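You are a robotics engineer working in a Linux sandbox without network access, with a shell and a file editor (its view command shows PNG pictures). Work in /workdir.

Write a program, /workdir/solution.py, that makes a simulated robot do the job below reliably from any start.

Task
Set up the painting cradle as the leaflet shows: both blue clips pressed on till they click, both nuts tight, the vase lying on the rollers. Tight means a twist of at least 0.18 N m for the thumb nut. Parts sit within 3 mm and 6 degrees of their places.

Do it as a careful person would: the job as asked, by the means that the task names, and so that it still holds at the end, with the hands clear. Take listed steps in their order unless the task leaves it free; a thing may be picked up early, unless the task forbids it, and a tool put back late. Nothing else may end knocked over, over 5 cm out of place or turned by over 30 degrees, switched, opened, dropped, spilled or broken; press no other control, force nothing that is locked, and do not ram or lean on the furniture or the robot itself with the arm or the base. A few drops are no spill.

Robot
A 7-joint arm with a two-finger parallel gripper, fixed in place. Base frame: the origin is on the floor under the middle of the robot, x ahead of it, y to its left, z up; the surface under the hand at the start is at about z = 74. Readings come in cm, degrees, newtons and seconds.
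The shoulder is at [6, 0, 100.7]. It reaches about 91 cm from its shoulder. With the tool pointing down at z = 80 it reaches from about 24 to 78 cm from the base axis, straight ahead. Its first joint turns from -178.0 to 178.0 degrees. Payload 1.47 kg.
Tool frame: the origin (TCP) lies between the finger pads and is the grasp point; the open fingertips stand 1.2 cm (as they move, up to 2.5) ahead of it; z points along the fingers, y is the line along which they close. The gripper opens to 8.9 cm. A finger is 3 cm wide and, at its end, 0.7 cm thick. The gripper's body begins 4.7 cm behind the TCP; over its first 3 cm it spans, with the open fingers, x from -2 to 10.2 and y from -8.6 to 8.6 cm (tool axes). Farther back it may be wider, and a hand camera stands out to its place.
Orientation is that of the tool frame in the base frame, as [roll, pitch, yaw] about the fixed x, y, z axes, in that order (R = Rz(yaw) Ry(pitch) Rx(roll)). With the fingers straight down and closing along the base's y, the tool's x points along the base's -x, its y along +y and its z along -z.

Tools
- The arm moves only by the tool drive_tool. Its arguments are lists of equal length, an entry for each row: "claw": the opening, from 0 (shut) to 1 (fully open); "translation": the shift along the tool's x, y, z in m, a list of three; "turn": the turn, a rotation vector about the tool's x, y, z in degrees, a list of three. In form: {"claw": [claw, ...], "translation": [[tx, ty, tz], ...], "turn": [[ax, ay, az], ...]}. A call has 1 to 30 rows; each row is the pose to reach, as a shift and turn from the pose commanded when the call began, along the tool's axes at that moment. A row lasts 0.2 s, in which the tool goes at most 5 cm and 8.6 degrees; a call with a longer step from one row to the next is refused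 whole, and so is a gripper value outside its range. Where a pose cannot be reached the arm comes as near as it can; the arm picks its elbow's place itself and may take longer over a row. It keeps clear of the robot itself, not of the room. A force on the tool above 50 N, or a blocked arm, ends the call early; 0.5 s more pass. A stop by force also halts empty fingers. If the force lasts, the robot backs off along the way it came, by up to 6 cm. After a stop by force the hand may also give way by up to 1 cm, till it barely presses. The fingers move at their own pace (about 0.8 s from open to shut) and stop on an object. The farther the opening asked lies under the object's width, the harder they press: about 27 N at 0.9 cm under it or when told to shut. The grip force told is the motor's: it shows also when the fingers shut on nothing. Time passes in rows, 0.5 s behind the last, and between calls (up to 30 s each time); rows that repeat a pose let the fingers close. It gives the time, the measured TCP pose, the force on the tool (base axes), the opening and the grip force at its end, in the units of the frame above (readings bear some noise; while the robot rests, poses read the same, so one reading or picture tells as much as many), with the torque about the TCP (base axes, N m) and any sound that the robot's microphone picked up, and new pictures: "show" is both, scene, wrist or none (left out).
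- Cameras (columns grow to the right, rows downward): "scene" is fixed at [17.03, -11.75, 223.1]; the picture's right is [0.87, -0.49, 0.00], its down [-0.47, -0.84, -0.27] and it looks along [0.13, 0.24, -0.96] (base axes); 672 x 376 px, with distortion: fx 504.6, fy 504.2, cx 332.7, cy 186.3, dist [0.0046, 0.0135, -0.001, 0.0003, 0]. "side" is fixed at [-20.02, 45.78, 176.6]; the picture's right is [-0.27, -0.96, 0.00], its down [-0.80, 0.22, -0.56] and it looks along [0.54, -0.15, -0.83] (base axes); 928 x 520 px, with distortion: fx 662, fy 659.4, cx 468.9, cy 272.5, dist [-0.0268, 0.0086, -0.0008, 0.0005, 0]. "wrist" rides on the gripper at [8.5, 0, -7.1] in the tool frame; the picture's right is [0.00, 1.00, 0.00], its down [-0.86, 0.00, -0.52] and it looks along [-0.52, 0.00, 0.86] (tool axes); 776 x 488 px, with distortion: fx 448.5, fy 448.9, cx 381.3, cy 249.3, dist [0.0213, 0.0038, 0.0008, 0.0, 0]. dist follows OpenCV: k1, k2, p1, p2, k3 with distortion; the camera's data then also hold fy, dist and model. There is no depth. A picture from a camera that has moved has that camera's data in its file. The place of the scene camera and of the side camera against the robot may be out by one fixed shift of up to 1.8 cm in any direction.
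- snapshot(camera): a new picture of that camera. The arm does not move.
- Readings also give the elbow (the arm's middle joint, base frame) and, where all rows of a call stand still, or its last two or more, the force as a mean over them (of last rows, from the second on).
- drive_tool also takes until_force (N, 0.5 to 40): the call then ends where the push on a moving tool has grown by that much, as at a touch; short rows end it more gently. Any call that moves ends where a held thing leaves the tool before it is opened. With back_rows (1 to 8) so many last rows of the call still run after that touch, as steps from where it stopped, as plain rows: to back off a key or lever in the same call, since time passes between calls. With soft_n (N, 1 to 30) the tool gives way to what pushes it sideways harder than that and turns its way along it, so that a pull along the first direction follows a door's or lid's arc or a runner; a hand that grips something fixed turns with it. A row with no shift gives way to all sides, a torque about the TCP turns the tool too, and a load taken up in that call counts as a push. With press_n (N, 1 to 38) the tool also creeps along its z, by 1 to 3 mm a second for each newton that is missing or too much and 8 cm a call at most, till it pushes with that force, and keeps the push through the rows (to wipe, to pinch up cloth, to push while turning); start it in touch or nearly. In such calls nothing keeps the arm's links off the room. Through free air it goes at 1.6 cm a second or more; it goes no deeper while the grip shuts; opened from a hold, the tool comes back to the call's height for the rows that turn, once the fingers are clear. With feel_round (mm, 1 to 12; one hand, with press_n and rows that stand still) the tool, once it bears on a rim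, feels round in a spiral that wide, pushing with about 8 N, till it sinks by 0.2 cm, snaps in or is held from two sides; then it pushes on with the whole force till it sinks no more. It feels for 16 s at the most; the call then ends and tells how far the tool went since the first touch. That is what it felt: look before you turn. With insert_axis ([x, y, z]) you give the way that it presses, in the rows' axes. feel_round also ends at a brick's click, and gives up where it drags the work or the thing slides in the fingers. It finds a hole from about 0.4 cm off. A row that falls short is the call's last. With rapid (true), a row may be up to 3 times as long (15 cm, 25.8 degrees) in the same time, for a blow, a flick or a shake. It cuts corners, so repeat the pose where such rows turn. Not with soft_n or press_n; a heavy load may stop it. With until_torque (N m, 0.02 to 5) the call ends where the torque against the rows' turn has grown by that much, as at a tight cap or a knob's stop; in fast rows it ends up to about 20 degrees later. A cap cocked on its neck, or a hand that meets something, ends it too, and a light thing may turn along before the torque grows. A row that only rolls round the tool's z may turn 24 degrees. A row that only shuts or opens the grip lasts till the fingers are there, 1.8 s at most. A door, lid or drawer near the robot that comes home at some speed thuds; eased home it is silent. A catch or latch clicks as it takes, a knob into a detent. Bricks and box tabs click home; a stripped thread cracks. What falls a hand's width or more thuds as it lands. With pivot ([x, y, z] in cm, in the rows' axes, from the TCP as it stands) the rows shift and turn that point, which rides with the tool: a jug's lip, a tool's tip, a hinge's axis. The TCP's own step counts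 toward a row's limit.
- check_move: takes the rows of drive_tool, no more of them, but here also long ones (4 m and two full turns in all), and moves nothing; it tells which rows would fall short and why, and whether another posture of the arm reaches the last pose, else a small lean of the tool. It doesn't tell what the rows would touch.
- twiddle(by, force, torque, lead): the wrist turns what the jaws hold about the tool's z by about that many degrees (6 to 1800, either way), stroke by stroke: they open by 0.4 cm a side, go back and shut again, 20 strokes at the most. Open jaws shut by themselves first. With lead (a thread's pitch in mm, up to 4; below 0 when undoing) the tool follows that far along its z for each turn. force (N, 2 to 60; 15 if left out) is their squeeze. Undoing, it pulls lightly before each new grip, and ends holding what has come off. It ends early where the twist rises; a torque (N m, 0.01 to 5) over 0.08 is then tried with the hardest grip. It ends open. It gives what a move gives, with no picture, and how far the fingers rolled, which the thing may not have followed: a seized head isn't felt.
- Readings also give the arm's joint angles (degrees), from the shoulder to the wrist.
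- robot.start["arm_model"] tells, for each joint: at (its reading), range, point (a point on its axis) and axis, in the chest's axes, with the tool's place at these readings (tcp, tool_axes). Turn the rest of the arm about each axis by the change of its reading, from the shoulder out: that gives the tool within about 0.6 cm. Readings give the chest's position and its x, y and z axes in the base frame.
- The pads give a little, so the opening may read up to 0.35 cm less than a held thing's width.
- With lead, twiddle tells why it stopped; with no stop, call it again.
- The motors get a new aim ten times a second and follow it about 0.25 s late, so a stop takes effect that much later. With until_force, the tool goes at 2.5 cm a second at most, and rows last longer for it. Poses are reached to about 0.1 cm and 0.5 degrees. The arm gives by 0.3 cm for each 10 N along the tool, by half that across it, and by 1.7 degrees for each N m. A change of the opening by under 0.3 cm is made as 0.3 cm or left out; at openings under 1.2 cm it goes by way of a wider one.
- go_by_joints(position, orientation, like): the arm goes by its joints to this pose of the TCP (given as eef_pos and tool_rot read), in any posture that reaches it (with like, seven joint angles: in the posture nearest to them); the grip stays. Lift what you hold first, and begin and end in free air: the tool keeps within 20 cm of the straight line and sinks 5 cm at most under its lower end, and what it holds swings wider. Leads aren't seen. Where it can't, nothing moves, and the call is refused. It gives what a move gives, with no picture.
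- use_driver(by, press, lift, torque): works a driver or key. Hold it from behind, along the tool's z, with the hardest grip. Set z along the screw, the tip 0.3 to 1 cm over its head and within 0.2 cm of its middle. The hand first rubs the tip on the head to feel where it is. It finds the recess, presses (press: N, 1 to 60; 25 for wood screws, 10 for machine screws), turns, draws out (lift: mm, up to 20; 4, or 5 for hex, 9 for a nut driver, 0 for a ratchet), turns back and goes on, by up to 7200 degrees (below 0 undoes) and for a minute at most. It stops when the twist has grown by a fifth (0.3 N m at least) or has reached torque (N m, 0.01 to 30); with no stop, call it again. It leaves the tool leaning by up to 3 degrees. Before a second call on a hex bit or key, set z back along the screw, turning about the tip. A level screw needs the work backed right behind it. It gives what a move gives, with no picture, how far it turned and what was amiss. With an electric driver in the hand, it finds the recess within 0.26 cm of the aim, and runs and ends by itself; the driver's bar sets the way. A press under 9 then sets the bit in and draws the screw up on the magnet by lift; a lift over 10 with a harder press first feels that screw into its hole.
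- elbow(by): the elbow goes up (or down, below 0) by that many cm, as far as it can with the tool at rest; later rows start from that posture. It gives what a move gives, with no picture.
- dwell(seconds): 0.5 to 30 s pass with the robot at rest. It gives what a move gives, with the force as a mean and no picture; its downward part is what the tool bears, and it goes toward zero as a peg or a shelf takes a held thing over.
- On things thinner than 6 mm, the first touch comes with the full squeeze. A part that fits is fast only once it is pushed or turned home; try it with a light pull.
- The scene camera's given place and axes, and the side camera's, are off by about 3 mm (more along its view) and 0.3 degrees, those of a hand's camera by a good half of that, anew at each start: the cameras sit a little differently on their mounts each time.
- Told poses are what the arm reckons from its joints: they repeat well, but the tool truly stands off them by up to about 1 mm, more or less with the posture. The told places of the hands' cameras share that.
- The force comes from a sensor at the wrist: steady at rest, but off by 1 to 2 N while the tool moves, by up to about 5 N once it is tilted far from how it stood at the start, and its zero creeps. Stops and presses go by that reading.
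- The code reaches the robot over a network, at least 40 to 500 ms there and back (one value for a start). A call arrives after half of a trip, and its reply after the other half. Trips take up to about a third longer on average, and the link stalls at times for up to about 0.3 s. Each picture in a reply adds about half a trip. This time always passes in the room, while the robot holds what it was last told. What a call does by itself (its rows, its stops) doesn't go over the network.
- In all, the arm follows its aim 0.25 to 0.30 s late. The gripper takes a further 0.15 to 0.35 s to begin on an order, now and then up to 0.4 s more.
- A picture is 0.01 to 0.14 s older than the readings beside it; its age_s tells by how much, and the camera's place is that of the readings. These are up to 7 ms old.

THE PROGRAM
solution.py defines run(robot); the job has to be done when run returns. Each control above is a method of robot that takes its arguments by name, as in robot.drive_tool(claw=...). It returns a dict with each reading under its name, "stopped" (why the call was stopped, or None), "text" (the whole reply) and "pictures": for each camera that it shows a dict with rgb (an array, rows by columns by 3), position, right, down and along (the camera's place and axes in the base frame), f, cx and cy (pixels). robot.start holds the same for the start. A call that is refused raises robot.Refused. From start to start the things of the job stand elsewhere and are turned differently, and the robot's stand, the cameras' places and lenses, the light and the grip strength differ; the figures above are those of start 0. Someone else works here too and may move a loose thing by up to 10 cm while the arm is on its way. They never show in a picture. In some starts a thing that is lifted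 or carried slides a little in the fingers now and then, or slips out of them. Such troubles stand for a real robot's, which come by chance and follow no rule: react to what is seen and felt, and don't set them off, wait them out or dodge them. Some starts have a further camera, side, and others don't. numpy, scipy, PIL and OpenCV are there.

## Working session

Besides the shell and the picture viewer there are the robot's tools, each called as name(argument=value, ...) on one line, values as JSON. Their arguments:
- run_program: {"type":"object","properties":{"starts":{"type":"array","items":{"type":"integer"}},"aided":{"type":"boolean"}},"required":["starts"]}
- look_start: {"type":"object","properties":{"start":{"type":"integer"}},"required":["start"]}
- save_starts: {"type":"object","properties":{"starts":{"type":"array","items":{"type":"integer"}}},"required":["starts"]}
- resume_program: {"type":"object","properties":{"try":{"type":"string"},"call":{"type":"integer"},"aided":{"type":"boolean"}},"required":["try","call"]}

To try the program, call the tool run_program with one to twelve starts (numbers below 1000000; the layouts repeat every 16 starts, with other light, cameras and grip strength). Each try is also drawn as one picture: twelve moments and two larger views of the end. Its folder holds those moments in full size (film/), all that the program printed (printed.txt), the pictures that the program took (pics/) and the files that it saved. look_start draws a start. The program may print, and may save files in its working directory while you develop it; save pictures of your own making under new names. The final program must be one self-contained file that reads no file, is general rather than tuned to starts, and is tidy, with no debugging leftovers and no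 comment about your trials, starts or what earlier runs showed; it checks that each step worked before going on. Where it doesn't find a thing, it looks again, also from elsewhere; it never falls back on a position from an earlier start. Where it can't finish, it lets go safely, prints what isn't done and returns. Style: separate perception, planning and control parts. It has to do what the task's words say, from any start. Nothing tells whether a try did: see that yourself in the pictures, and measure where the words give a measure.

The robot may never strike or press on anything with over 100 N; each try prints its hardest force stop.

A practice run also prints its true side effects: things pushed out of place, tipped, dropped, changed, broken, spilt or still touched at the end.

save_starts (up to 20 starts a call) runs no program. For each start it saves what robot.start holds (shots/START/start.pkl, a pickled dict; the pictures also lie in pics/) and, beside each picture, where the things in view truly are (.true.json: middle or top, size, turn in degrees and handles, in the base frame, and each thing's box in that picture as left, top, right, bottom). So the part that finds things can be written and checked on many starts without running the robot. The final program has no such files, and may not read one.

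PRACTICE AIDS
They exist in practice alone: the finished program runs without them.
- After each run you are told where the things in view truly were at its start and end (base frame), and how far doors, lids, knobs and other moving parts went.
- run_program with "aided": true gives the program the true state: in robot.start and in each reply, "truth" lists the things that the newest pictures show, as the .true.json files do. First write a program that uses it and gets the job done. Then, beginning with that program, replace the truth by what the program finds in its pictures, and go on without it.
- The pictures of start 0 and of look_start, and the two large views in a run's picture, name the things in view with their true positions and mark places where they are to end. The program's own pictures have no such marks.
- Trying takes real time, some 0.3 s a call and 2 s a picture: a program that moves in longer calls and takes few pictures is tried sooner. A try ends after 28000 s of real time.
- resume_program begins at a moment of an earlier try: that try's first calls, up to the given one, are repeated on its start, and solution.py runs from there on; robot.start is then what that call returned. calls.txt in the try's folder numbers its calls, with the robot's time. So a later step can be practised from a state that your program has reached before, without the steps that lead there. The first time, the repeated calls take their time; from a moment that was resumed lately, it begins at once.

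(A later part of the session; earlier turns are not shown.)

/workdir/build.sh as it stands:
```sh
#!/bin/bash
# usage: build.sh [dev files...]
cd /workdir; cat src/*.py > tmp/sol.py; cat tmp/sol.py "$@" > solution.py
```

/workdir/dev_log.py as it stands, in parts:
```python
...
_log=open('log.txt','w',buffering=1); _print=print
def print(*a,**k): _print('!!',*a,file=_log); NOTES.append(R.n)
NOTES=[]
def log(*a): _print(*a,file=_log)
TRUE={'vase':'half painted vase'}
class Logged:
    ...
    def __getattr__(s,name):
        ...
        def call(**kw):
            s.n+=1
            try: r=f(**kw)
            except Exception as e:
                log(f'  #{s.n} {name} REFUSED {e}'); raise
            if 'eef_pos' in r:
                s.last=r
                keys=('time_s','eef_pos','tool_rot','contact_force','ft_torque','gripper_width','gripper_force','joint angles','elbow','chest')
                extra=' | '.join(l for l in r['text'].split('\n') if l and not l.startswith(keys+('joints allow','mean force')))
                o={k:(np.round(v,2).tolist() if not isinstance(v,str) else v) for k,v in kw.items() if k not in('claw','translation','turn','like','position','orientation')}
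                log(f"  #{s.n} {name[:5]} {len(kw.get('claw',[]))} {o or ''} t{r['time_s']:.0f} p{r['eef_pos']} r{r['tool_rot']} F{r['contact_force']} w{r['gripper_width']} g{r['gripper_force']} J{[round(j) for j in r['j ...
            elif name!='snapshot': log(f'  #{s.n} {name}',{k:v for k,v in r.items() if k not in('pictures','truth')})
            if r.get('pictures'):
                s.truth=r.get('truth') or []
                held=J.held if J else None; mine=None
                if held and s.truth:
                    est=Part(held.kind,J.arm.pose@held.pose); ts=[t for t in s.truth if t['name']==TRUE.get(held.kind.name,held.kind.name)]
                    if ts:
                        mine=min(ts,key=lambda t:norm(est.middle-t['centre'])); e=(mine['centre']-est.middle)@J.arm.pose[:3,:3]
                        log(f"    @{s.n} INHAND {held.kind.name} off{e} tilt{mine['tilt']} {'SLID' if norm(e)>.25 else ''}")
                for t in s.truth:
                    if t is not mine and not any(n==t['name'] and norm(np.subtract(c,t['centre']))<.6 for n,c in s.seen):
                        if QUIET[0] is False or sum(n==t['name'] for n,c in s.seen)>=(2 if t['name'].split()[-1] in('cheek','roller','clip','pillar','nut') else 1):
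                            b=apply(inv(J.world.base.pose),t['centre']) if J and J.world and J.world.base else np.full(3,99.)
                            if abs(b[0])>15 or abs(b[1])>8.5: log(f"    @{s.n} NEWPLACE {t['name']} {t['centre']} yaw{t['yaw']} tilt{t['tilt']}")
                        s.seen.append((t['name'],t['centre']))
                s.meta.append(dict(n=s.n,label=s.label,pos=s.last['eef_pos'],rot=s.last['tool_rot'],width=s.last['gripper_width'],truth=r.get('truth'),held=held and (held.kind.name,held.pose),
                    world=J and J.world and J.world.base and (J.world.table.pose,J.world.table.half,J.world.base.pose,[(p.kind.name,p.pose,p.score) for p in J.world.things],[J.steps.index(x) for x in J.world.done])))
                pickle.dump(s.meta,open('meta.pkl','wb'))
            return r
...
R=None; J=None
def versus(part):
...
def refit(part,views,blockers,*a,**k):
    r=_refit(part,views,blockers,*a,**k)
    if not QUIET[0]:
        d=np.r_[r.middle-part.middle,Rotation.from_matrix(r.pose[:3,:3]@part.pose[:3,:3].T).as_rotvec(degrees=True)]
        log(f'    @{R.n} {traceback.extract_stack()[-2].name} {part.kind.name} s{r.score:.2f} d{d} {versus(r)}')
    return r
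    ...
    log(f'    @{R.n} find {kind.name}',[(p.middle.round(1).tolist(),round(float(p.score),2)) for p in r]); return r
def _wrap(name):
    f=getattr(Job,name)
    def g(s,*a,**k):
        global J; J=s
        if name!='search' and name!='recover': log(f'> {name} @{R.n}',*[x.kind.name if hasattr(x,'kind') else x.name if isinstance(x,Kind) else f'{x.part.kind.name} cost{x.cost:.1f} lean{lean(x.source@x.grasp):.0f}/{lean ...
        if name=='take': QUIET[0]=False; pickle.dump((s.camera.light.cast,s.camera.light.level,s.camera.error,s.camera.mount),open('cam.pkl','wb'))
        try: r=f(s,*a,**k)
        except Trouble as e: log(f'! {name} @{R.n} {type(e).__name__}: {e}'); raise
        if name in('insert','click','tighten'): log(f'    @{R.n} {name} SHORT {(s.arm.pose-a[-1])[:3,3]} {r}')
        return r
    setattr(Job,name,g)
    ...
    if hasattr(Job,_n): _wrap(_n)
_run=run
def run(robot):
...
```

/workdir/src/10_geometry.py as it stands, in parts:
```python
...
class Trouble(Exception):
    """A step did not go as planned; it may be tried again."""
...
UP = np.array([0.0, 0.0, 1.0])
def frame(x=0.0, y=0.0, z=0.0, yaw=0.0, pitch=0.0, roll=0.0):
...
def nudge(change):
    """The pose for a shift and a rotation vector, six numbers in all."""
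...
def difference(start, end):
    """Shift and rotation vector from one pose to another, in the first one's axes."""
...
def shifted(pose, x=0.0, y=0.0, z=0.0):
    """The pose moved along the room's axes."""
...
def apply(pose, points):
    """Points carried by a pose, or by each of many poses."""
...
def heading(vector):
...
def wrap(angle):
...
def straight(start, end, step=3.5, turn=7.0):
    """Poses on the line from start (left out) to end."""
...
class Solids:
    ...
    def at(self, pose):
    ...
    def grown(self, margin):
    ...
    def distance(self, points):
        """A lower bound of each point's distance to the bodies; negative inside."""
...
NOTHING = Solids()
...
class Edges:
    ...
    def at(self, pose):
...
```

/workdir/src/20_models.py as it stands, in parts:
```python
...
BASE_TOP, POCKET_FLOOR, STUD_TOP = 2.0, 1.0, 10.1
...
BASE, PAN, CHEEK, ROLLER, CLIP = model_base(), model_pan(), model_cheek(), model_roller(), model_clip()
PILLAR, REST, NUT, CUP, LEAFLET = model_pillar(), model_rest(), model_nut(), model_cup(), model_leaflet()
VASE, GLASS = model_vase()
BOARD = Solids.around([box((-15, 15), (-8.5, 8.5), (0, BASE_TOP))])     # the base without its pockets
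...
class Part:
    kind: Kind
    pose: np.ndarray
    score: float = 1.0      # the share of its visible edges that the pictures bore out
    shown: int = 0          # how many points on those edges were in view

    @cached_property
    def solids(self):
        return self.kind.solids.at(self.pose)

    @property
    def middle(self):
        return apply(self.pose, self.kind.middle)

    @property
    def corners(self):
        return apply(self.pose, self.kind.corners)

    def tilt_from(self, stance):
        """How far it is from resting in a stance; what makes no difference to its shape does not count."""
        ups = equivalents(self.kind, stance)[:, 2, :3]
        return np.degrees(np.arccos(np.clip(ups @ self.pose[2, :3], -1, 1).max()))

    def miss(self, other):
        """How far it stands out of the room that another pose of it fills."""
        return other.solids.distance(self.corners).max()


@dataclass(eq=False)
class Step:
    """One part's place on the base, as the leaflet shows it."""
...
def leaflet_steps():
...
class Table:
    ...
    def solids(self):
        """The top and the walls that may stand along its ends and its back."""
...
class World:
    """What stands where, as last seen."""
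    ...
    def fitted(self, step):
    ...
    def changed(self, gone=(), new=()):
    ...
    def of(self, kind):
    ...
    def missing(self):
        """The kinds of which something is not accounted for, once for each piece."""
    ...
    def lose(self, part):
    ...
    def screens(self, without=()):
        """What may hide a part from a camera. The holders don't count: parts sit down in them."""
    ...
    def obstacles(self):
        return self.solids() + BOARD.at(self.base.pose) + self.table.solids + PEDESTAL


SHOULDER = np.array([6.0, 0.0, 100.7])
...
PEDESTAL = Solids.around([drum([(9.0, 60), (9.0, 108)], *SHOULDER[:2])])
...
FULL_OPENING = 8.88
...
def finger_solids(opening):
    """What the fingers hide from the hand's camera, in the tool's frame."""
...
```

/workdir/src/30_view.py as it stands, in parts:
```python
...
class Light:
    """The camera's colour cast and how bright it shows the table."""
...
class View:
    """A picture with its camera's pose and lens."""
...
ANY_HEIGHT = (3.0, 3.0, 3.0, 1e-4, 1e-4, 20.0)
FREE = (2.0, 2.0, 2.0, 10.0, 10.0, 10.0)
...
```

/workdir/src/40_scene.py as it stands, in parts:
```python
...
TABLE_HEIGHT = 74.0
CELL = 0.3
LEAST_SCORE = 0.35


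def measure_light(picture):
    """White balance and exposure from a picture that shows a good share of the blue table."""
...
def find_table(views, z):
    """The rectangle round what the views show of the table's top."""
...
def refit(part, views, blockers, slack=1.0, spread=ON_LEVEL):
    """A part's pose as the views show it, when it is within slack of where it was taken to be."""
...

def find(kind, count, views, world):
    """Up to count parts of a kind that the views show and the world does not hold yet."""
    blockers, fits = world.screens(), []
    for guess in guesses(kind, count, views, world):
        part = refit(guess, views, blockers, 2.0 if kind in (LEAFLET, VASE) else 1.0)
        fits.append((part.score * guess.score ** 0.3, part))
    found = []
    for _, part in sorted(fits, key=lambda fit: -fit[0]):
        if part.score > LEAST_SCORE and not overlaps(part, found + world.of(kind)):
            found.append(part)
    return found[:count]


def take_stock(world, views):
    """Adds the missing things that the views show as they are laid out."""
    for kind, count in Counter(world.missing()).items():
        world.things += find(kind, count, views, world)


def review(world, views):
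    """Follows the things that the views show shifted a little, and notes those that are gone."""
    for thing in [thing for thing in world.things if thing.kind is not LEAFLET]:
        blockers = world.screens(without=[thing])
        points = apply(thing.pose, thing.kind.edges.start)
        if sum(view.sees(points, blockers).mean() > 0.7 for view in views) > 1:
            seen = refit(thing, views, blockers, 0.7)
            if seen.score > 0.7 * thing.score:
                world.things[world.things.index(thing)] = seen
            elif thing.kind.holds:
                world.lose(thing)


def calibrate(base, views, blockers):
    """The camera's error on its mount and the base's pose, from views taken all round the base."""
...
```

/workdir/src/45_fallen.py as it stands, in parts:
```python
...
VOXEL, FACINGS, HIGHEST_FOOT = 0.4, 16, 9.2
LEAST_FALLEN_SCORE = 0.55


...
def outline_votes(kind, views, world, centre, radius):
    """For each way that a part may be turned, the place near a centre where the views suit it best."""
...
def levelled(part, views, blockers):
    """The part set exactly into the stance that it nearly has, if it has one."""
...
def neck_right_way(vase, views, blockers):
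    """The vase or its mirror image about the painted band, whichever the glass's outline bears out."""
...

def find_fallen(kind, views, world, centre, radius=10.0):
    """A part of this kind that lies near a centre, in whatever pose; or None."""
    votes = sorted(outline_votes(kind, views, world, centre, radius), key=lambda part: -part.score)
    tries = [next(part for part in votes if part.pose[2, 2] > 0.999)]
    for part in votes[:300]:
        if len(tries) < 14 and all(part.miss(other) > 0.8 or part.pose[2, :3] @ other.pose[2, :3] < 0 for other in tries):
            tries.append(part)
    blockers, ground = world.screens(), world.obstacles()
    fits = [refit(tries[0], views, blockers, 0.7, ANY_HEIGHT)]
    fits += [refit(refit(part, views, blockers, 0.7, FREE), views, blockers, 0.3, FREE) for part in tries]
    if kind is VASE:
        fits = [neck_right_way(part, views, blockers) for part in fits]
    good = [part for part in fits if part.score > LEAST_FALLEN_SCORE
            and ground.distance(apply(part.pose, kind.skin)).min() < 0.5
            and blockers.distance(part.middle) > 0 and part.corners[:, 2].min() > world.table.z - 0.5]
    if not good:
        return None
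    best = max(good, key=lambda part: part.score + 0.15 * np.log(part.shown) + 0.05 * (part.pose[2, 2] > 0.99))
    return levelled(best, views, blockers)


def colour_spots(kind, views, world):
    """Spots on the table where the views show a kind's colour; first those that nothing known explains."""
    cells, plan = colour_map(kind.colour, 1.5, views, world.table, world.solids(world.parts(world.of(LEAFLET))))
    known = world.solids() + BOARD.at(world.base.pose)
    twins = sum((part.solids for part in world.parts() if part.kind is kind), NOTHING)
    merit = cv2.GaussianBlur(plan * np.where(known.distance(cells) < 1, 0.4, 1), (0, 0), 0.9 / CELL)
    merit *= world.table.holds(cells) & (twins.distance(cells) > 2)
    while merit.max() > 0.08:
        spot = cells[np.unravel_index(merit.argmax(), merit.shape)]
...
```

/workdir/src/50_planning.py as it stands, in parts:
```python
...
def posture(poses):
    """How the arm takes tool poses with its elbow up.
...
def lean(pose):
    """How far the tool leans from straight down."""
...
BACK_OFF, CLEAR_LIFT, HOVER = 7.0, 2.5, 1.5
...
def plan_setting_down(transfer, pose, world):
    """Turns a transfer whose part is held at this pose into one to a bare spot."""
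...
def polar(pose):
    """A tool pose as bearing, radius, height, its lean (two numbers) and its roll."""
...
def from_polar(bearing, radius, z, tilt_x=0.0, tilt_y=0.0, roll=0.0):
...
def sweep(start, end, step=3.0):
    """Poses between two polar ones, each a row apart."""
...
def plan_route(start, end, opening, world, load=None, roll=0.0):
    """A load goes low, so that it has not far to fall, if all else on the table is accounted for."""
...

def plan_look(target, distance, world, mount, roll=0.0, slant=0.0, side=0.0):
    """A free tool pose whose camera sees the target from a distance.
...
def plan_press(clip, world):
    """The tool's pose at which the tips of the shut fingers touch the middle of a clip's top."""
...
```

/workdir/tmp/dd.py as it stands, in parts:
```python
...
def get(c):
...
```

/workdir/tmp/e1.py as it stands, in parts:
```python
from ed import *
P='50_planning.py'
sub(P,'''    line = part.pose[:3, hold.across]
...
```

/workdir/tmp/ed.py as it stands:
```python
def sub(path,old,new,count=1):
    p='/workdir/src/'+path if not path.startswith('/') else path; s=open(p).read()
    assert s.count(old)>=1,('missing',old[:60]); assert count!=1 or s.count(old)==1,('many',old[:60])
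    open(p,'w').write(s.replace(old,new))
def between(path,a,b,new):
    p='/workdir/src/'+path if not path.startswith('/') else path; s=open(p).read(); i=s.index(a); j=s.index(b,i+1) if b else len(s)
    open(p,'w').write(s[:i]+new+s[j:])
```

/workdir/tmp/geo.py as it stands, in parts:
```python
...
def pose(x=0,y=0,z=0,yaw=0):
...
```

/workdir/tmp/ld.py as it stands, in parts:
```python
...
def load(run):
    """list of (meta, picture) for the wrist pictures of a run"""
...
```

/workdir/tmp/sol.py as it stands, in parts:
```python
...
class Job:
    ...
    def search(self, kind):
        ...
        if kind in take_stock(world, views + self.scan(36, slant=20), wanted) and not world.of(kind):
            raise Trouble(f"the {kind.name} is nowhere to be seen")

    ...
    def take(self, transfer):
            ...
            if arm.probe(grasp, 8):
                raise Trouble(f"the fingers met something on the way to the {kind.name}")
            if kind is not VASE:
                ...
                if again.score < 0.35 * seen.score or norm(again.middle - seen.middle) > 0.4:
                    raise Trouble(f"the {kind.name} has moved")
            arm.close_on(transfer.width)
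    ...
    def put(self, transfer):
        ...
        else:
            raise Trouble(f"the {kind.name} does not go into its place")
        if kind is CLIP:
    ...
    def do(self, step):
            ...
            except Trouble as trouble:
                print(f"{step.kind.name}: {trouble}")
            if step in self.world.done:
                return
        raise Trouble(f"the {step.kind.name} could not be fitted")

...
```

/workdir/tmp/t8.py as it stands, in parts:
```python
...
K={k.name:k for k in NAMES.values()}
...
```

```bash
cd /workdir; cat > src/60_control.py <<'EOF'


# ======================================================================
# Control: the arm and its camera
# ======================================================================

SQUEEZE = 0.9


class Slipped(Trouble):
    """The held part has left the fingers."""


class Arm:
    """Moves the tool through poses in the base frame and keeps the newest readings."""

    def __init__(self, robot):
        self.robot, self.opening = robot, FULL_OPENING
        self.grip = None        # the width of what the fingers hold
        self.load = None        # the part that they took, in the tool's frame
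        self.snaps = 0          # how many have been heard
        self.read(robot.start)

    def call(self, control, **arguments):
        try:
            reply = getattr(self.robot, control)(**arguments)
        except self.robot.Refused as refusal:
            raise Trouble(f"the robot refused: {refusal}") from refusal
        self.snaps += any(line.startswith("heard") and "snap" in line for line in reply["text"].splitlines())
        return reply

    def read(self, reply, aim=None):
        """Takes in a reply. Rows count from the commanded pose, which the readings scatter about."""
        roll, pitch, yaw = reply["tool_rot"]
        self.pose = frame(*reply["eef_pos"], yaw, pitch, roll)
        self.width, self.stopped = reply["gripper_width"], reply["stopped"]
        self.joints, self.elbow = reply["joint angles"], np.array(reply["elbow"])
        on_aim = aim is not None and not self.stopped and self.is_at(aim, 0.2)
        self.aim = aim @ nudge(0.3 * difference(aim, self.pose)) if on_aim else self.pose

    def is_at(self, pose, tolerance):
        miss = difference(self.pose, pose)
        return norm(miss[:3]) < tolerance and norm(miss[3:]) < 4 * tolerance

    def drive(self, poses, **options):
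        rows = np.array([difference(self.aim, pose) for pose in poses])
        reply = self.call("drive_tool", claw=[float(np.clip(self.opening / FULL_OPENING, 0, 1))] * len(rows),
                          translation=(rows[:, :3] / 100).tolist(), turn=rows[:, 3:].tolist(), **options)
        self.read(reply, None if "press_n" in options else poses[-1])
        if self.grip and (self.width < self.grip - 0.55 or "left the tool" in (self.stopped or "")):
            self.grip = None
            raise Slipped("the part has left the fingers")

    def follow(self, poses):
        """Goes through free air. If something stops it, it goes back a little the way it came."""
        way = [self.aim, *poses]
        for chunk in np.array_split(np.array(poses + poses[-1:]), len(poses) // 26 + 1):
            self.drive(chunk)
            if not self.stopped and not self.is_at(chunk[-1], 0.25):
                self.drive(straight(self.aim, chunk[-1])[:30])
            if self.stopped or not self.is_at(chunk[-1], 1.0):
                reason = self.stopped or "out of reach"
                here = np.argmin([norm(difference(self.pose, pose)) for pose in way])
                self.drive(straight(self.aim, way[max(here - 3, 0)], 2.0)[:30])
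                raise Trouble(f"the arm did not get there ({reason})")

    def move(self, pose, step=3.0):
        self.follow(straight(self.aim, pose, step))

    def go(self, pose, world):
        """Goes to a pose by a way that keeps clear of all that is known, and keeps the elbow up."""
        opening = self.grip or max(self.width, self.opening)
        self.follow(plan_route(self.aim, pose, opening, world, self.load, self.joints[6]))
        self.raise_elbow()

    def raise_elbow(self):
        if self.elbow[2] < posture(self.pose)[2][2] - 4:
            self.read(self.call("elbow", by=30), self.aim)

    def probe(self, pose, force, step=0.3):
        """Goes towards a pose till it meets a force; tells whether it did."""
        step = max(step, norm(pose[:3, 3] - self.aim[:3, 3]) / 28)
        self.drive(straight(self.aim, pose, step), until_force=force)
        return bool(self.stopped)

    def feel_in(self, force, width):
        """Presses straight down and feels round, width millimetres wide, for the way in."""
        self.drive([self.aim] * 3, press_n=force, feel_round=width, insert_axis=(-UP @ self.aim[:3, :3]).tolist())

    def open(self, opening):
        self.opening, self.grip, self.load = min(opening, FULL_OPENING), None, None
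        self.drive([self.aim])

    def close_on(self, width):
        self.open(width - SQUEEZE)
        if abs(self.width - width) > 0.45:
            raise Trouble("the fingers did not close on the part")
        self.grip = width

    def twiddle(self, by, **options):
        """Turns what is between the fingers; tells how far they rolled."""
        reply = self.call("twiddle", by=by, **options)
        self.read(reply)
        self.opening, self.grip, self.load = self.width, None, None
        return abs(reply["fingers rolled"])


class Camera:
    """The hand's camera, with what has been learnt of its light and its mount."""

    def __init__(self, arm):
        self.arm, self.light, self.error = arm, Light(), np.zeros(6)
        self.mount = inv(arm.pose) @ View(arm.robot.start["pictures"]["wrist"], self.light).told

    def picture(self):
        return self.arm.call("snapshot", camera="wrist")["pictures"]["wrist"]

    def view(self, picture=None):
        blind = finger_solids(round(self.arm.width, 1)).grown(0.15).at(self.arm.pose)
        return View(picture or self.picture(), self.light, self.error, blind)

    def tool(self, view):
        """Where the tool stood when the view was taken."""
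        return view.told @ inv(self.mount)


EOF
cat > src/65_scout.py <<'EOF'
# ======================================================================
# The job: looking about
# ======================================================================

OVERVIEW = (38.0, 125.0, 0.0, 45.0, 0.0)
TABLE_SPOTS = [(-42, -10), (-42, 12), (-20, 12), (-20, -12), (0, -12), (20, -12), (20, 12), (42, 12), (42, -10)]


class Missing(Exception):
    """A thing cannot be found, however the camera looks for it."""


class Scout:
    """Takes the camera about and keeps the world up to date."""

    def __init__(self, arm, camera):
        self.arm, self.camera, self.world = arm, camera, None

    def look(self, wishes):
        """Views from as many of the wanted places as the arm gets to; see plan_look."""
        views = []
        for wish in wishes:
            try:
                self.arm.opening = FULL_OPENING
                self.arm.go(plan_look(self.world, self.camera.mount, **wish), self.world)
                views.append(self.camera.view())
            except Trouble as trouble:
                print(f"a view is left out: {trouble}")
        if len(views) < 2:
            raise Trouble("the camera does not get to see enough")
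        return views

    def look_round(self, target, distance=28, slant=35):
        return self.look(dict(target=target, distance=distance, roll=roll, slant=slant * (roll != 0), side=180 - roll)
                         for roll in (115, 42, 0, -42, -115))

    def scan(self, distance, **wishes):
        return self.look(dict(target=apply(self.world.table.pose, [x, y, 0]), distance=distance, **wishes)
                         for x, y in TABLE_SPOTS)

    def overview(self):
        """Finds the table and the leaflet from high above, near the robot."""
        arm, camera = self.arm, self.camera
        arm.move(shifted(arm.pose, z=max(118 - arm.pose[2, 3], 0.1)))
        start = polar(arm.aim)
        start[5] = arm.joints[6] + wrap(start[5] - arm.joints[6])
        arm.follow(sweep(start, np.r_[start[0], OVERVIEW]))
        arm.raise_elbow()
        picture = camera.picture()
        camera.light = measure_light(picture)
        views = [camera.view(picture)]
        for aside in (0, -30, 30, 0):
            middle = find_table(views, TABLE_HEIGHT).pose[:3, 3]
            arm.follow(sweep(polar(arm.aim), np.r_[heading(middle - SHOULDER) + aside, OVERVIEW]))
            views.append(camera.view())
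        self.world = World(find_table(views, TABLE_HEIGHT))
        self.world.things += find(LEAFLET, 1, views, self.world)
        return views

    def find_base(self, views):
        """Finds the base, measures it from close by and learns the camera's error from that."""
        world = self.world
        for attempt in range(3):
            found = find(BASE, 1, views, replace(world, base=None, done=[]))
            if found:
                world.base, = found
                close = self.look_round(apply(world.base.pose, [0, 0, BASE_TOP]), 30, 25)
                blockers = world.solids(without=[world.base])
                self.camera.error, world.base = calibrate(world.base, close, blockers)
                if refit(world.base, close, blockers, 0.2).score > GOOD_SCORE:
                    return close
            views = self.scan(50, slant=15 * attempt)
        raise Missing("the cradle's base is nowhere to be seen")

    def survey(self):
        views = self.overview()
        close, world = self.find_base(views), self.world
        for view in views:
            view.pose = view.told @ nudge(self.camera.error)
        views += self.scan(44)
        world.table = find_table(views, world.base.pose[2, 3])
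        world.things = [refit(leaflet, views + close, NOTHING) for leaflet in world.things]
        take_stock(world, views)
        if world.missing():
            take_stock(world, views + self.scan(36, slant=25))

    def look_for(self, kind, spot, last=None):
        """Looks round a spot for a part in any pose, and sees how the things near it stand now."""
        world, spot = self.world, np.r_[spot[:2], self.world.table.z + 1.5]
        views = self.look_round(spot)
        review(world, views)
        part = find_fallen(kind, views, world, spot, last)
        if part:
            world.things.append(part)
        take_stock(world, views, GOOD_SCORE)
        return views

    def search(self, kind, last=None):
        """Finds a missing part: where it was last, else wherever its colour shows, else from other sides."""
        world, wanted = self.world, self.world.missing().count(kind)

        def spots():
            if last:
                yield from itertools.islice(colour_spots(kind, views, world), 2)
            for wishes in (dict(slant=20), dict(slant=30, roll=90, side=90)):
                yield from itertools.islice(colour_spots(kind, self.scan(36, **wishes), world), 4)

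        views = self.look_for(kind, last.middle, last) if last else []
        further = spots()
        while world.missing().count(kind) >= wanted:
            if (spot := next(further, None)) is None:
                raise Missing(f"the {kind.name} is nowhere to be seen")
            self.look_for(kind, spot)

    def account_for(self, kind):
        """Finds what has gone missing, and makes sure that a part of this kind is at hand."""
        world = self.world
        if world.base.score < LEAST_SCORE:
            self.find_base(self.look_round(world.base.middle, 40, 25))
        for _ in range(4):
            if world.lost:
                if world.lost[0].kind.holds and world.lost[0].kind in world.missing():
                    self.search(world.lost[0].kind, world.lost[0])
                world.lost.pop(0)
        if not world.of(kind):
            self.search(kind)

    def inspect(self, steps, views):
        """Sees whether the parts of these steps sit in their places. One that is seen not to is loose again."""
        world = self.world
        base = refit(world.base, views, world.screens(without=[world.base]), 0.5)
        world.base = base if base.score > GOOD_SCORE else world.base
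        for step in steps:
            meant = world.fitted(step)
            seen = refit(meant, views, world.screens(without=[step]), 0.7, FREE)
            if seen.score > GOOD_SCORE and not seen.sits_as(meant):
                world.done.remove(step)
                world.things.append(seen)
            elif seen.score < LEAST_SCORE and seen.shown > 100:
                world.done.remove(step)
                world.lost.append(meant)

    def check(self, step):
        """After a part is let go: a glance, and a close look from all sides if that leaves a doubt."""
        world, meant = self.world, self.world.fitted(step)
        seen = refit(meant, [self.camera.view()], world.screens(without=[step]), 0.5)
        if seen.score < GOOD_SCORE or seen.miss(meant) > 0.2 or step.kind is VASE:
            self.inspect([step], self.look_round(meant.middle))


EOF
cat > src/70_job.py <<'EOF'
# ======================================================================
# The job: taking, fitting and fastening
# ======================================================================

SQUARED = (0.3, 0.3, 1e-4, 1e-4, 1e-4, 1e-4)
TRIES = 12
THREAD_PITCH, THREAD_TURNS, NUT_TORQUE = 1.0, 6, 0.3


class Job:
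    def __init__(self, robot):
        self.arm = Arm(robot)
        self.camera = Camera(self.arm)
        self.scout = Scout(self.arm, self.camera)
        self.steps = leaflet_steps()
        self.transfer = None    # what is being done with the part in the hand

    @property
    def world(self):
        return self.scout.world

    # ---- taking a part

    def sight(self, part, slack, share):
        """A fresh fit of the part that is to be taken. Trouble if it shows less than a share as well as before."""
        others = self.world.screens(without=[self.transfer.part])
        seen = refit(part, [self.camera.view()], others, slack)
        if seen.score > max(share * part.score, 0.25):
            return seen
        if self.transfer.part.confirmed:
            return part
        raise Trouble(f"the {part.kind.name} does not show where it was")

    def take(self, transfer):
        arm, world, part, kind = self.arm, self.world, transfer.part, transfer.part.kind
        arm.opening = transfer.opening
        arm.go(transfer.source @ transfer.grasp @ frame(z=-BACK_OFF), world)
        hover = arm.aim
        try:
            seen = self.sight(Part(kind, transfer.source, part.score), 0.6, 0.65)
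            grasp = seen.pose @ transfer.grasp
            arm.move(grasp @ frame(z=-BACK_OFF + 1))
            if arm.probe(grasp, 8) and not arm.is_at(grasp, 0.35):
                raise Trouble(f"the fingers met something on the way to the {kind.name}")
            if kind is not VASE and norm(self.sight(seen, 0.4, 0.55).middle - seen.middle) > 0.4:
                raise Trouble(f"the {kind.name} has moved")
            arm.close_on(transfer.width)
        except Trouble:
            world.lose(part)
            world.failed += [transfer.source @ transfer.grasp] * part.confirmed
            arm.open(transfer.opening)
            arm.move(hover, 1.5)
            raise
        world.things.remove(part)
        view = self.camera.view()
        tool = self.camera.tool(view)
        gripped = Part(kind, tool @ inv(transfer.grasp))
        gripped = Part(kind, shifted(gripped.pose, z=seen.middle[2] - gripped.middle[2]))
        if kind is not VASE:
            gripped = refit(gripped, [view], world.screens(), 0.3, SQUARED)
        arm.load = Part(kind, inv(tool) @ gripped.pose, part.score)

    def lift(self, transfer):
        arm = self.arm
        grasp = arm.aim
        if arm.probe(shifted(grasp, z=transfer.lift), 15, 0.5):
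            arm.move(grasp, 1.0)
            self.world.lost.append(Part(arm.load.kind, arm.pose @ arm.load.pose))
            self.world.failed.append(grasp)
            self.let_go(transfer.opening)
            raise Trouble(f"the {transfer.part.kind.name} is caught on something")

    # ---- putting it down

    def let_go(self, opening):
        self.arm.open(opening)
        self.arm.move(self.arm.aim @ frame(z=-BACK_OFF), 1.5)

    def tow(self, transfer):
        arm, world = self.arm, self.world
        shift = transfer.goal[:3, 3] - transfer.source[:3, 3]
        arm.probe(shifted(arm.aim, *shift), 12)
        shift = (arm.pose @ arm.load.pose - transfer.source)[:2, 3]
        world.things = world.changed(transfer.towed, [Part(thing.kind, shifted(thing.pose, *shift), thing.score)
                                                      for thing in transfer.towed + [transfer.part]]).things
        self.let_go(transfer.release)

    def set_down(self, transfer):
        arm = self.arm
        tool = transfer.goal @ inv(arm.load.pose)
        arm.go(shifted(tool, z=CLEAR_LIFT), self.world)
        arm.probe(shifted(tool, z=-0.6), 5, 0.2)
        self.world.things.append(Part(arm.load.kind, transfer.goal, arm.load.score))
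        self.let_go(transfer.release)

    def aim_at_place(self, place):
        """The tool's pose that seats the load, by a fresh picture of the base."""
        arm, world = self.arm, self.world
        blockers = world.screens(without=[world.base]) + arm.load.solids.at(arm.pose).grown(0.1)
        base = refit(world.base, [self.camera.view()], blockers, 0.5)
        if base.shown > 100:
            world.base = base
        if world.base.score < LEAST_SCORE:
            raise Trouble("the base does not show where it was")
        return world.base.pose @ place @ inv(arm.load.pose)

    def insert(self, step, seat):
        """Lowers the load into its guides; tells whether it is well inside them."""
        arm, kind = self.arm, step.kind
        arm.move(shifted(seat, z=step.travel + HOVER))
        arm.probe(shifted(seat, z=-0.6), 4 if kind is VASE else 8)
        if arm.pose[2, 3] - seat[2, 3] > (0.8 if kind is NUT else 0.3) and kind is not VASE:
            arm.feel_in(9 if kind in (NUT, CLIP) else 18, 3)
        return arm.pose[2, 3] - seat[2, 3] < min(step.travel - 0.2, 1.0)

    def put(self, transfer):
        arm, world, step, kind = self.arm, self.world, transfer.step, transfer.part.kind
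        place, snaps = inv(world.base.pose) @ transfer.goal, arm.snaps
        arm.go(shifted(transfer.goal @ inv(arm.load.pose), z=step.travel + HOVER), world)
        for _ in range(2):
            seat = self.aim_at_place(place)
            if self.insert(step, seat) or arm.snaps > snaps:
                break
            arm.move(shifted(seat, z=step.travel + HOVER), 1.0)
        else:
            raise Trouble(f"the {kind.name} does not go into its place")
        if kind is CLIP and arm.snaps == snaps:
            arm.probe(shifted(seat, z=-1.2), 35, 0.1)
        fast = self.tighten() if kind is NUT else arm.snaps > snaps
        world.done.append(step)
        self.let_go(transfer.release)
        if kind is CLIP and not fast:
            fast = self.press(world.fitted(step))
        if kind in (CLIP, NUT) and not fast:
            world.done.remove(step)
            world.lost.append(world.fitted(step))
            raise Trouble(f"the {kind.name} is not fast")
        if not fast:
            self.scout.check(step)

    # ---- fastening

    def press(self, clip):
        """Presses on a clip with the tips of the shut fingers; tells whether it snapped."""
        arm, touch, snaps = self.arm, plan_press(clip, self.world), self.arm.snaps
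        arm.open(0)
        arm.go(shifted(touch, z=3), self.world)
        arm.probe(shifted(touch, z=-0.5), 6)
        arm.probe(shifted(arm.aim, z=-1.6), 30, 0.1)
        if arm.snaps == snaps:
            arm.move(shifted(touch, z=0.6), 0.5)
            arm.feel_in(36, 2)
        arm.move(shifted(touch, z=5), 1.0)
        return arm.snaps > snaps

    def tighten(self):
        """Runs a nut down its stud; tells whether it came tight. One that binds early is undone."""
        arm, rolled = self.arm, 0.0
        while rolled < 2 * 360 * THREAD_TURNS:
            rolled += max(arm.twiddle(1080, lead=THREAD_PITCH, torque=NUT_TORQUE), 100)
            if "twist" in (arm.stopped or ""):
                if rolled > 0.75 * 360 * THREAD_TURNS:
                    return True
                arm.twiddle(-min(rolled + 360, 1800), lead=-THREAD_PITCH)
                break
        return False

    # ---- the steps

    def carry_out(self, transfer):
        self.transfer = transfer
        self.take(transfer)
        if transfer.towed:
            return self.tow(transfer)
        self.lift(transfer)
        if transfer.step:
            self.put(transfer)
        else:
            self.set_down(transfer)

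    def empty_hand(self):
        """After a trouble: puts down what the hand still holds, or notes where it lost it."""
        arm = self.arm
        if arm.load and arm.grip:
            self.set_down(plan_setting_down(self.transfer, arm.pose @ arm.load.pose, self.world))
        elif arm.load:
            self.world.lost.append(Part(arm.load.kind, arm.pose @ arm.load.pose))
            arm.open(self.transfer.release)
            arm.move(shifted(arm.aim, z=5))

    def advance(self, step):
        """Does the next thing that a step needs."""
        world = self.world
        self.empty_hand()
        self.scout.account_for(step.kind)
        for part in world.of(step.kind):
            if step.kind not in (CLIP, NUT) and part.sits_as(world.fitted(step)):
                world.things.remove(part)
                return world.done.append(step)
        self.carry_out(plan_step(step, world))

    def undone(self):
        return [step for step in self.steps if not self.world or step not in self.world.done]

    def assemble(self):
        tries = Counter()
        while self.undone():
            step = self.undone()[0]
            tries[step] += 1
            if tries[step] > TRIES:
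                raise Trouble(f"the {step.kind.name} could not be fitted")
            try:
                self.advance(step)
            except Trouble as trouble:
                print(f"{step.kind.name}: {trouble}")

    def withdraw(self):
        """Leaves the hand empty and well above everything."""
        for _ in range(3):
            try:
                self.empty_hand()
                bearing, radius = polar(self.arm.aim)[:2]
                return self.arm.go(from_polar(bearing, np.clip(radius, 35, 50), self.world.table.z + 34), self.world)
            except Trouble as trouble:
                print(f"withdrawing: {trouble}")


def run(robot):
    job = Job(robot)
    try:
        job.scout.survey()
        job.assemble()
    except (Trouble, Missing) as trouble:
        print(f"Stopped: {trouble}")
    if job.transfer:
        job.withdraw()
    left = [step.kind.name for step in job.undone()]
    print(f"Not done: {', '.join(left)}" if left else "The cradle is set up.")
EOF
cd tmp; cat > e2.py <<'EOF'
from ed import *
sub('50_planning.py',"def plan_look(target, distance, world, mount, roll","def plan_look(world, mount, target, distance, roll")
sub('20_models.py',"""were in view

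    @cached""","""were in view
    confirmed: bool = False     # it seemed gone, but a close look found it where it was

    @cached""")
sub('20_models.py','''        return other.solids.distance(self.corners).max()
''','''        return other.solids.distance(self.corners).max()

    def sits_as(self, meant):
        return norm(self.middle - meant.middle) < 0.25 and self.miss(meant) < 0.45
''')
sub('20_models.py',"return self.solids() + BOARD.at(self.base.pose) + self.table.solids + PEDESTAL","board = BOARD.at(self.base.pose) if self.base else NOTHING\n        return self.solids() + board + self.table.solids + PEDESTAL")
S='40_scene.py'
sub(S,"LEAST_SCORE = 0.35\n","LEAST_SCORE, GOOD_SCORE = 0.35, 0.55\n")
sub(S,"def find(kind, count, views, world):","def find(kind, count, views, world, least_score=LEAST_SCORE):")
sub(S,"if part.score > LEAST_SCORE and not","if part.score > least_score and not")
sub(S,"def take_stock(world, views):","def take_stock(world, views, least_score=LEAST_SCORE):")
sub(S,"find(kind, count, views, world)\n","find(kind, count, views, world, least_score)\n")
sub(S,"            elif thing.kind.holds:\n","            else:\n")
F='45_fallen.py'
sub(F,"LEAST_FALLEN_SCORE = 0.55\n","FALLEN_RADIUS = 10.5\n")
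between(F,"def find_fallen(","def colour_spots(",'''def find_fallen(kind, views, world, centre, last=None):
    """A part of this kind that lies near a centre, in whatever pose or still as it was last; or None."""
    votes = sorted(outline_votes(kind, views, world, centre, FALLEN_RADIUS), key=lambda part: -part.score)
    tries = [next(part for part in votes if part.pose[2, 2] > 0.999)]
    for part in votes[:300]:
        if len(tries) < 14 and all(part.miss(other) > 0.8 or part.pose[2, :3] @ other.pose[2, :3] < 0 for other in tries):
            tries.append(part)
    blockers, ground = world.screens(), world.obstacles()
    fits = [refit(tries[0], views, blockers, 0.7, ANY_HEIGHT)]
    fits += [refit(refit(part, views, blockers, 0.7, FREE), views, blockers, 0.3, FREE) for part in tries]
    if kind is VASE:
        fits = [neck_right_way(part, views, blockers) for part in fits]
    fits = [part for part in fits if part.score > GOOD_SCORE]
    if last and (same := refit(last, views, blockers, 0.5)).score > 0.8 * last.score:
        fits.append(replace(same, confirmed=True))
    good = [part for part in fits if ground.distance(apply(part.pose, kind.skin)).min() < 0.5
            and blockers.distance(part.middle) > 0 and part.corners[:, 2].min() > world.table.z - 0.5]
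    if not good:
        return None
    best = max(good, key=lambda part: part.score + 0.15 * np.log(part.shown) + 0.1 * part.confirmed
               + (0.12 if kind is NUT else 0.05) * (part.pose[2, 2] > 0.99))
    return best if best.confirmed else levelled(best, views, blockers)


''')
D='/workdir/dev_log.py'
sub(D,"held=J.held if J else None","held=J.arm.load if J else None")
between(D,"def _wrap(name):","_run=run",'''def _wrap(cls,name):
    f=getattr(cls,name)
    def g(s,*a,**k):
        if name not in('empty_hand','insert'): log(f'> {name} @{R.n}',*[x.kind.name if hasattr(x,'kind') else x.name if isinstance(x,Kind) else f'{x.part.kind.name} cost{x.cost:.1f} lean{lean(x.source@x.grasp):.0f}/{lean(x.goal@x.grasp):.0f} open{x.opening:.1f}/{x.release:.1f}' if isinstance(x,Transfer) else x.round(1) if isinstance(x,np.ndarray) and x.ndim==1 else '' for x in a])
        if name=='take': QUIET[0]=False; pickle.dump((s.camera.light.cast,s.camera.light.level,s.camera.error,s.camera.mount),open('cam.pkl','wb'))
        try: r=f(s,*a,**k)
        except Trouble as e: log(f'! {name} @{R.n} {type(e).__name__}: {e}'); raise
        if name=='insert': log(f'    @{R.n} {name} SHORT {(s.arm.pose-a[-1])[:3,3]} {r}')
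        if name in('press','tighten'): log(f'    @{R.n} {name} RESULT {r}')
        return r
    setattr(cls,name,g)
for _n in ('take','put','set_down','tow','empty_hand','insert','tighten','press'): _wrap(Job,_n)
for _n in ('survey','search','look_for','inspect','find_base'): _wrap(Scout,_n)
_init=Job.__init__
def _i(s,r):
    global J; _init(s,r); J=s
Job.__init__=_i
def _quiet(f,show):
    def g(*a,**k):
        q=QUIET[0]; QUIET[0]=True; t=_time.process_time(); r=f(*a,**k); QUIET[0]=q; log(f'    @{R.n} {f.__name__} {_time.process_time()-t:.0f}s',show(r,*a)); return r
    return g
def _tilt(p): return np.degrees(np.arccos(np.clip(p.pose[2,2],-1,1)))
find_fallen=_quiet(find_fallen,lambda r,*a: r and f'FOUND {r.kind.name} {r.middle} mytilt{_tilt(r):.0f} s{r.score:.2f} {"confirmed" if r.confirmed else ""} {versus(r)}')
review=_quiet(review,lambda r,w,v:[p.kind.name for p in w.lost])
_plan_step=plan_step
def plan_step(*a):
    t=_time.process_time(); r=_plan_step(*a); t=_time.process_time()-t
    if t>8: log(f'    @{R.n} plan_step took {t:.0f}s')
    return r
''')
sub(D,"def print(*a,**k): _print('!!',*a,file=_log); NOTES.append(R.n)","def print(*a,**k):\n    _print('!!',*a,file=_log); NOTES.append(R.n)\n    if a[0].startswith(('Not done','Stopped')): _print(a[0][:100])")
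sub(D,"log(f'    @{R.n} {traceback.extract_stack()[-2].name} {part.kind.name} s{r.score:.2f} d{d} {versus(r)}')","log(f'    @{R.n} {traceback.extract_stack()[-2].name} {part.kind.name} s{r.score:.2f} n{r.shown} d{d} {versus(r)}')")
EOF
python e2.py; cd ..; cat dev_scatter.py | head -60; cat tmp/tp.py; cat tmp/t9.py
```

```text
def _drop_views(s,spot,kind):
    spot=np.r_[spot[:2],s.world.table.z+1.5]; R.label='drop|'+kind.name+'|'+' '.join(map(str,spot.round(1)))
    for roll,slant in ((0,0),(110,35),(40,35),(-40,35),(-110,35)):
        try: s.look_at(spot,28,roll=roll,slant=slant,side=180-roll,without=s.world.parts())
        except Trouble as e: log('nolook',e)
    R.label=''
def _run(robot):
    s=Job(robot); s.survey(); w=s.world; arm=s.arm
    rng=np.random.default_rng(int(abs(w.base.middle[0])*1000)); used=[]
    for kind in (CHEEK,CLIP,PILLAR,NUT,CUP,ROLLER,PAN,CHEEK,REST,VASE):
        try:
            tr=None
            for part in w.of(kind):
                for place in free_places(w,part,2):
                    tr=tr or plan_transfer(part,place,w)
            if not tr: continue
            s.transfer=tr; s.take(tr); arm.move(shifted(arm.aim,z=3))
            for _ in range(300):
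                on=rng.choice(w.of(CHEEK_TRAY)+w.of(ROLLER_TRAY)+[w.base]*2); spot=on.middle+rng.uniform(-1,1,3)*[13,13,0]*(1 if on is w.base else .7)
                if kind is not CHEEK and rng.random()<.3 or kind is VASE: spot=w.base.middle+rng.uniform(-1,1,3)*[40,40,0]
                if not w.table.holds(spot,13) or any(norm((spot-u)[:2])<11 for u in used): continue
                t=from_polar(heading(spot-SHOULDER),norm((spot-SHOULDER)[:2]),76,rng.uniform(-25,25),rng.uniform(-40,40),rng.uniform(-90,90))
                skin=apply(s.held.pose,kind.skin); ob=w.obstacles()
                while t[2,3]<95 and (ob.distance(apply(t,skin)).min()<1.5 or hand_room(t,8,ob)<1): t[2,3]+=.5
                if t[2,3]<88 and np.isfinite(arm_strain(t,w)): break
            else: continue
            s.go(t); spot=apply(arm.pose@s.held.pose,kind.middle); arm.open(8.8); s.held=None; arm.move(shifted(arm.aim,z=6))
        except Trouble as e:
            log('!!',e)
            if not s.held: continue
            spot=apply(arm.pose@s.held.pose,kind.middle); arm.open(8.8); s.held=None; arm.move(shifted(arm.aim,z=6))
        _drop_views(s,spot,kind)
        ts=[t for t in R.truth if t['name']==TRUE.get(kind.name,kind.name)]
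        t=ts and min(ts,key=lambda t:norm(np.subtract(t['centre'],spot)))
        log('!! DROP',kind.name,spot,t and (t['centre'],t['tilt'])); used.append(np.array(t['centre']) if t else spot)
from tw import *
W=pickle.load(open('/workdir/tmp/worlds.pkl','rb')); K={k.name:k for k in NAMES.values()}
def world(s):
    tp,th,P=W[s]; P=[Part(K[n],p) for n,p in P]; b=[p for p in P if p.kind is BASE][0]; P.remove(b); return World(Table(tp,th),b,P)
def one(s,w=None,all_=False):
    w=w or world(s); out=[]; t0=time.time(); worst=0; worst2=0; H=[]
    for st in leaflet_steps():
        for _ in range(4):
            t1=time.time()
            try: tr=plan_step(st,w)
            except Trouble as e: out.append(f'{st.kind.name} NONE'); w.things.remove(w.of(st.kind)[0]); w.done.append(st); break
            worst=max(worst,time.time()-t1)
            p=tr.part; r=norm(p.middle[:2]-SHOULDER[:2]); n=p.kind.name.split()[-1]
            a,b=tr.source@tr.grasp,tr.goal@tr.grasp; rs=''
            w.things.remove(p)
            if tr.towed:
                d=tr.goal[:3,3]-tr.source[:3,3]; rs=f'TOW{d.round(1)}'
                w=w.changed(tr.towed,[Part(t.kind,shifted(t.pose,*d)) for t in tr.towed])
            else:
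                pa=Passage(shifted(a,z=2.5),shifted(b,z=st.travel+HOVER if tr.step else 2.5),tr.width,w,Part(p.kind,inv(tr.grasp)),0.); t2=time.time(); rt=low_route(pa); t2=time.time()-t2
                if rt is None: rs='NOLOW'
                else:
                    hs=apply(np.array(rt),pa.skin)[...,2].min(axis=1)-w.table.z; H.append(f'{n[:3]}{len(rt)}^{np.median(hs):.0f}/{hs.max():.0f}'); worst2=max(worst2,t2)
                if not tr.step: rs+='STAGE'
            if all_ or rs: out.append(f'{n} r{r:.0f} t{lean(a):.0f}/{lean(b):.0f} x{tr.grasp[0,3]:.0f} c{tr.cost:.1f} {rs}')
            if tr.step: w.done.append(st); break
            w.things.append(Part(p.kind,tr.goal))
    return f'{s} {time.time()-t0:.0f}s/{worst:.0f} '+f'/{worst2:.1f} '+'; '.join(out)+(' '+' '.join(H) if s<0 else '')
if __name__=='__main__':
    from multiprocessing import Pool
    for s in Pool(2).imap(one,[int(a) for a in sys.argv[1:]] or sorted(W)): print(s)
from dd import *
C=pickle.load(open('cases.pkl','rb')); cv2.setNumThreads(1)
def one(i):
    c=C[i]; V,w=get(c); t=c['t']; k=K[c['kind']]; t0=time.time()
    p=find_fallen(k,V,w,c['spot']); n=k.name.split()[-1]
    if p is None: return f'{i} {n} NONE',[]
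    tilt=np.degrees(np.arccos(np.clip(p.pose[2,2],-1,1))); e=norm(p.middle-t['centre']); dt=time.time()-t0
    pickle.dump((k.name,p.pose,p.score),open(f'found/{i}.pkl','wb'))
    w.things.append(p); q=find_fallen(k,V,w,c['spot']) if k in (CHEEK,NUT,PILLAR,PAN) else None
    s=f"{i} {n} e{e:.2f} t{tilt:.0f}/{t['tilt']} s{p.score:.2f} {dt:.0f}s"+(f' FP{q.score:.2f}' if q else '')
    return s,[around(v,t['centre'],190,[p],f'{i}') for v in (V[0],V[-1])]
if __name__=='__main__':
    from multiprocessing import Pool
    ims=[]; out=[]
    for s,im in Pool(2).imap(one,[int(a) for a in sys.argv[1:]] or range(len(C))): out.append(s); ims+=im
    print(' | '.join(out)); sheet(ims,cols=8)
```

```bash
cd /workdir/tmp; export OMP_NUM_THREADS=1 OPENBLAS_NUM_THREADS=1; cat > e3.py <<'EOF'
from ed import *
between('70_job.py',"        world.done.append(step)\n        self.let_go(transfer.release)\n        if kind is CLIP","    # ---- fastening",'''        world.done.append(step)
        if kind not in (CLIP, NUT):
            self.let_go(transfer.release)
            return self.scout.check(step)
        try:
            self.let_go(transfer.release)
            if not (fast or kind is CLIP and (fast := self.press(world.fitted(step)))):
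                raise Trouble(f"the {kind.name} is not fast")
        finally:
            if not fast:
                world.done.remove(step)
                world.lost.append(world.fitted(step))

''')
EOF
python e3.py; cd ..; ./build.sh dev_log.py; cd tmp; cat dd.py | head -30; cat > t12.py <<'EOF'
from dd import *
C=pickle.load(open('cases.pkl','rb')); cv2.setNumThreads(1)
def one(i):
    c=C[i]; V,w=get(c); k=K[c['kind']]; t0=time.time(); n=k.name.split()[-1]
    p=find_fallen(k,V,w,c['spot'])
    if p is None: return f'{i} {n} NOTFOUND'
    pickle.dump((k.name,p.pose,p.score),open(f'found/{i}.pkl','wb'))
    tilt=np.degrees(np.arccos(np.clip(p.pose[2,2],-1,1))); e=norm(p.middle-c['t']['centre'])
    return f"{i} {n} e{e:.2f} t{tilt:.0f}/{c['t']['tilt']}"
if __name__=='__main__':
    from multiprocessing import Pool
    print(' | '.join(Pool(2).imap(one,[int(a) for a in sys.argv[1:]] or range(len(C)))))
EOF
cat > t13.py <<'EOF'
from dd import *
C=pickle.load(open('cases.pkl','rb')); cv2.setNumThreads(1)
def one(i):
    c=C[i]; V,w=get(c); k=K[c['kind']]; t0=time.time(); n=k.name.split()[-1]
    if not os.path.exists(f'found/{i}.pkl'): return f'{i} nofile'
    _,pose,sc=pickle.load(open(f'found/{i}.pkl','rb')); p=Part(k,pose,sc)
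    w.things=[t for t in w.things if t.kind is not k]+[p]; st=[s for s in leaflet_steps() if s.kind is k][0]; out=[]
    for _ in range(5):
        try: tr=plan_step(st,w)
        except Trouble: out.append('NONE'); break
        out.append(f"{'' if tr.part.kind is k else tr.part.kind.name}{lean(tr.source@tr.grasp):.0f}/{lean(tr.goal@tr.grasp):.0f}c{tr.cost:.1f}")
        if tr.step: break
        w.things.remove(tr.part); w.things.append(Part(tr.part.kind,tr.goal))
    return f"{i} {n} t{c['t']['tilt']} {' '.join(out)} {time.time()-t0:.0f}s"
if __name__=='__main__':
    import os
    from multiprocessing import Pool
    print(' | '.join(Pool(2).imap(one,[int(a) for a in sys.argv[1:]] or range(len(C)))))
EOF
sed -i 's/^from dd import \*/from dd import *\nimport os/' t13.py; timeout 560 python t12.py
```

```text
"""drop cases"""
from t8 import *
TN={v.name:k for k,v in NAMES.items()}
def cases(pattern='0[2-9]*'):
    out=[]
    for d in sorted(glob.glob('/workdir/runs/019*'))+sorted(glob.glob('/workdir/runs/'+pattern)):
        run=os.path.basename(d)
        if not os.path.exists(d+'/meta.pkl'): continue
        meta=pickle.load(open(d+'/meta.pkl','rb'))
        for lab,g in itertools.groupby(meta,lambda m:m['label']):
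            if lab.startswith('drop'):
                g=list(g); a=lab[5:].replace('|',' ').split(); kind=' '.join(a[:-3]); spot=np.array(a[-3:],float)
                ts=[t for m in g for t in m['truth'] or [] if t['name']==TN[kind]]; w=world_at(g[0])
                ts=[t for t in ts if not any(p.kind.name==kind and norm(p.middle-t['centre'])<.8 for p in w.parts())]
                t=min(ts,key=lambda t:norm(t['centre']-spot)) if ts else None
                out.append(dict(run=run,ns=[m['n'] for m in g],kind=kind,spot=spot,t=t))
    return out
def get(c):
    D=load(c['run']); cc,l,e,mount=pickle.load(open(f"/workdir/runs/{c['run']}/cam.pkl",'rb')); L=Light(cc,l)
    ms=[(m,p) for m,p in D if m['n'] in c['ns']]
    return [mkview(m,p,L,e) for m,p in ms],world_at(ms[0][0])
def around(v,centre,size,parts=(),text='',r=8):
    c=v.project(np.array(centre,float)); h=r*v.focus[0]/norm(v.eye-centre); sc=size/2/h
    M=np.array([[sc,0,size/2-sc*c[0]],[0,sc,size/2-sc*c[1]]])
    im=cv2.warpAffine(np.clip(255*(v.rgb[...,::-1]/(1.7*v.light.level))**.8,0,255).astype(np.uint8),M,(size,size))
    for p in parts:
        for u in v.project(apply(p.pose,visible_edges(p.kind,p.pose,v,NOTHING,4.0)[0])): cv2.circle(im,tuple(((M@[*u,1])*16).astype(int).tolist()),10,(0,255,0),-1,cv2.LINE_AA,4)
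    cv2.putText(im,text,(3,12),0,.42,(0,255,255),1); return im
if __name__=='__main__':
    C=cases(); pickle.dump(C,open('cases.pkl','wb')); ims=[]
0 cheek e0.13 t74/76 | 1 cup e0.11 t0/0 | 2 pan e0.03 t0/0 | 3 clip e0.14 t0/0 | 4 cheek e0.09 t0/0 | 5 pillar e0.13 t64/64 | 6 nut e0.11 t0/0 | 7 cup e0.18 t0/0 | 8 roller e0.15 t0/49 | 9 pan e0.12 t0/0 | 10 cheek e0.13 t90/90 | 11 rest e0.19 t0/0 | 12 cheek e3.67 t75/10 | 13 clip e0.10 t83/83 | 14 pillar e0.11 t90/90 | 15 nut e0.11 t111/0 | 16 cup e0.15 t0/0 | 17 roller e0.10 t6/36 | 18 cheek e0.18 t90/90 | 19 clip e0.13 t27/27 | 20 pillar NOTFOUND | 21 nut e0.12 t0/0 | 22 cup e0.18 t0/0 | 23 roller e0.12 t6/8 | 24 pan e0.16 t26/25 | 25 cheek e0.17 t90/90 | 26 rest e0.21 t7/0 | 27 vase e0.31 t90/90 | 28 cheek e0.13 t0/0 | 29 clip e0.17 t24/24 | 30 pillar e0.13 t61/61 | 31 nut e0.13 t0/0 | 32 cup e0.16 t0/0 | 33 roller e0.15 t6/11 | 34 pan e1.03 t12/13 | 35 cheek e0.14 t87/87 | 36 rest e0.19 t33/35 | 37 vase e0.40 t90/90
```

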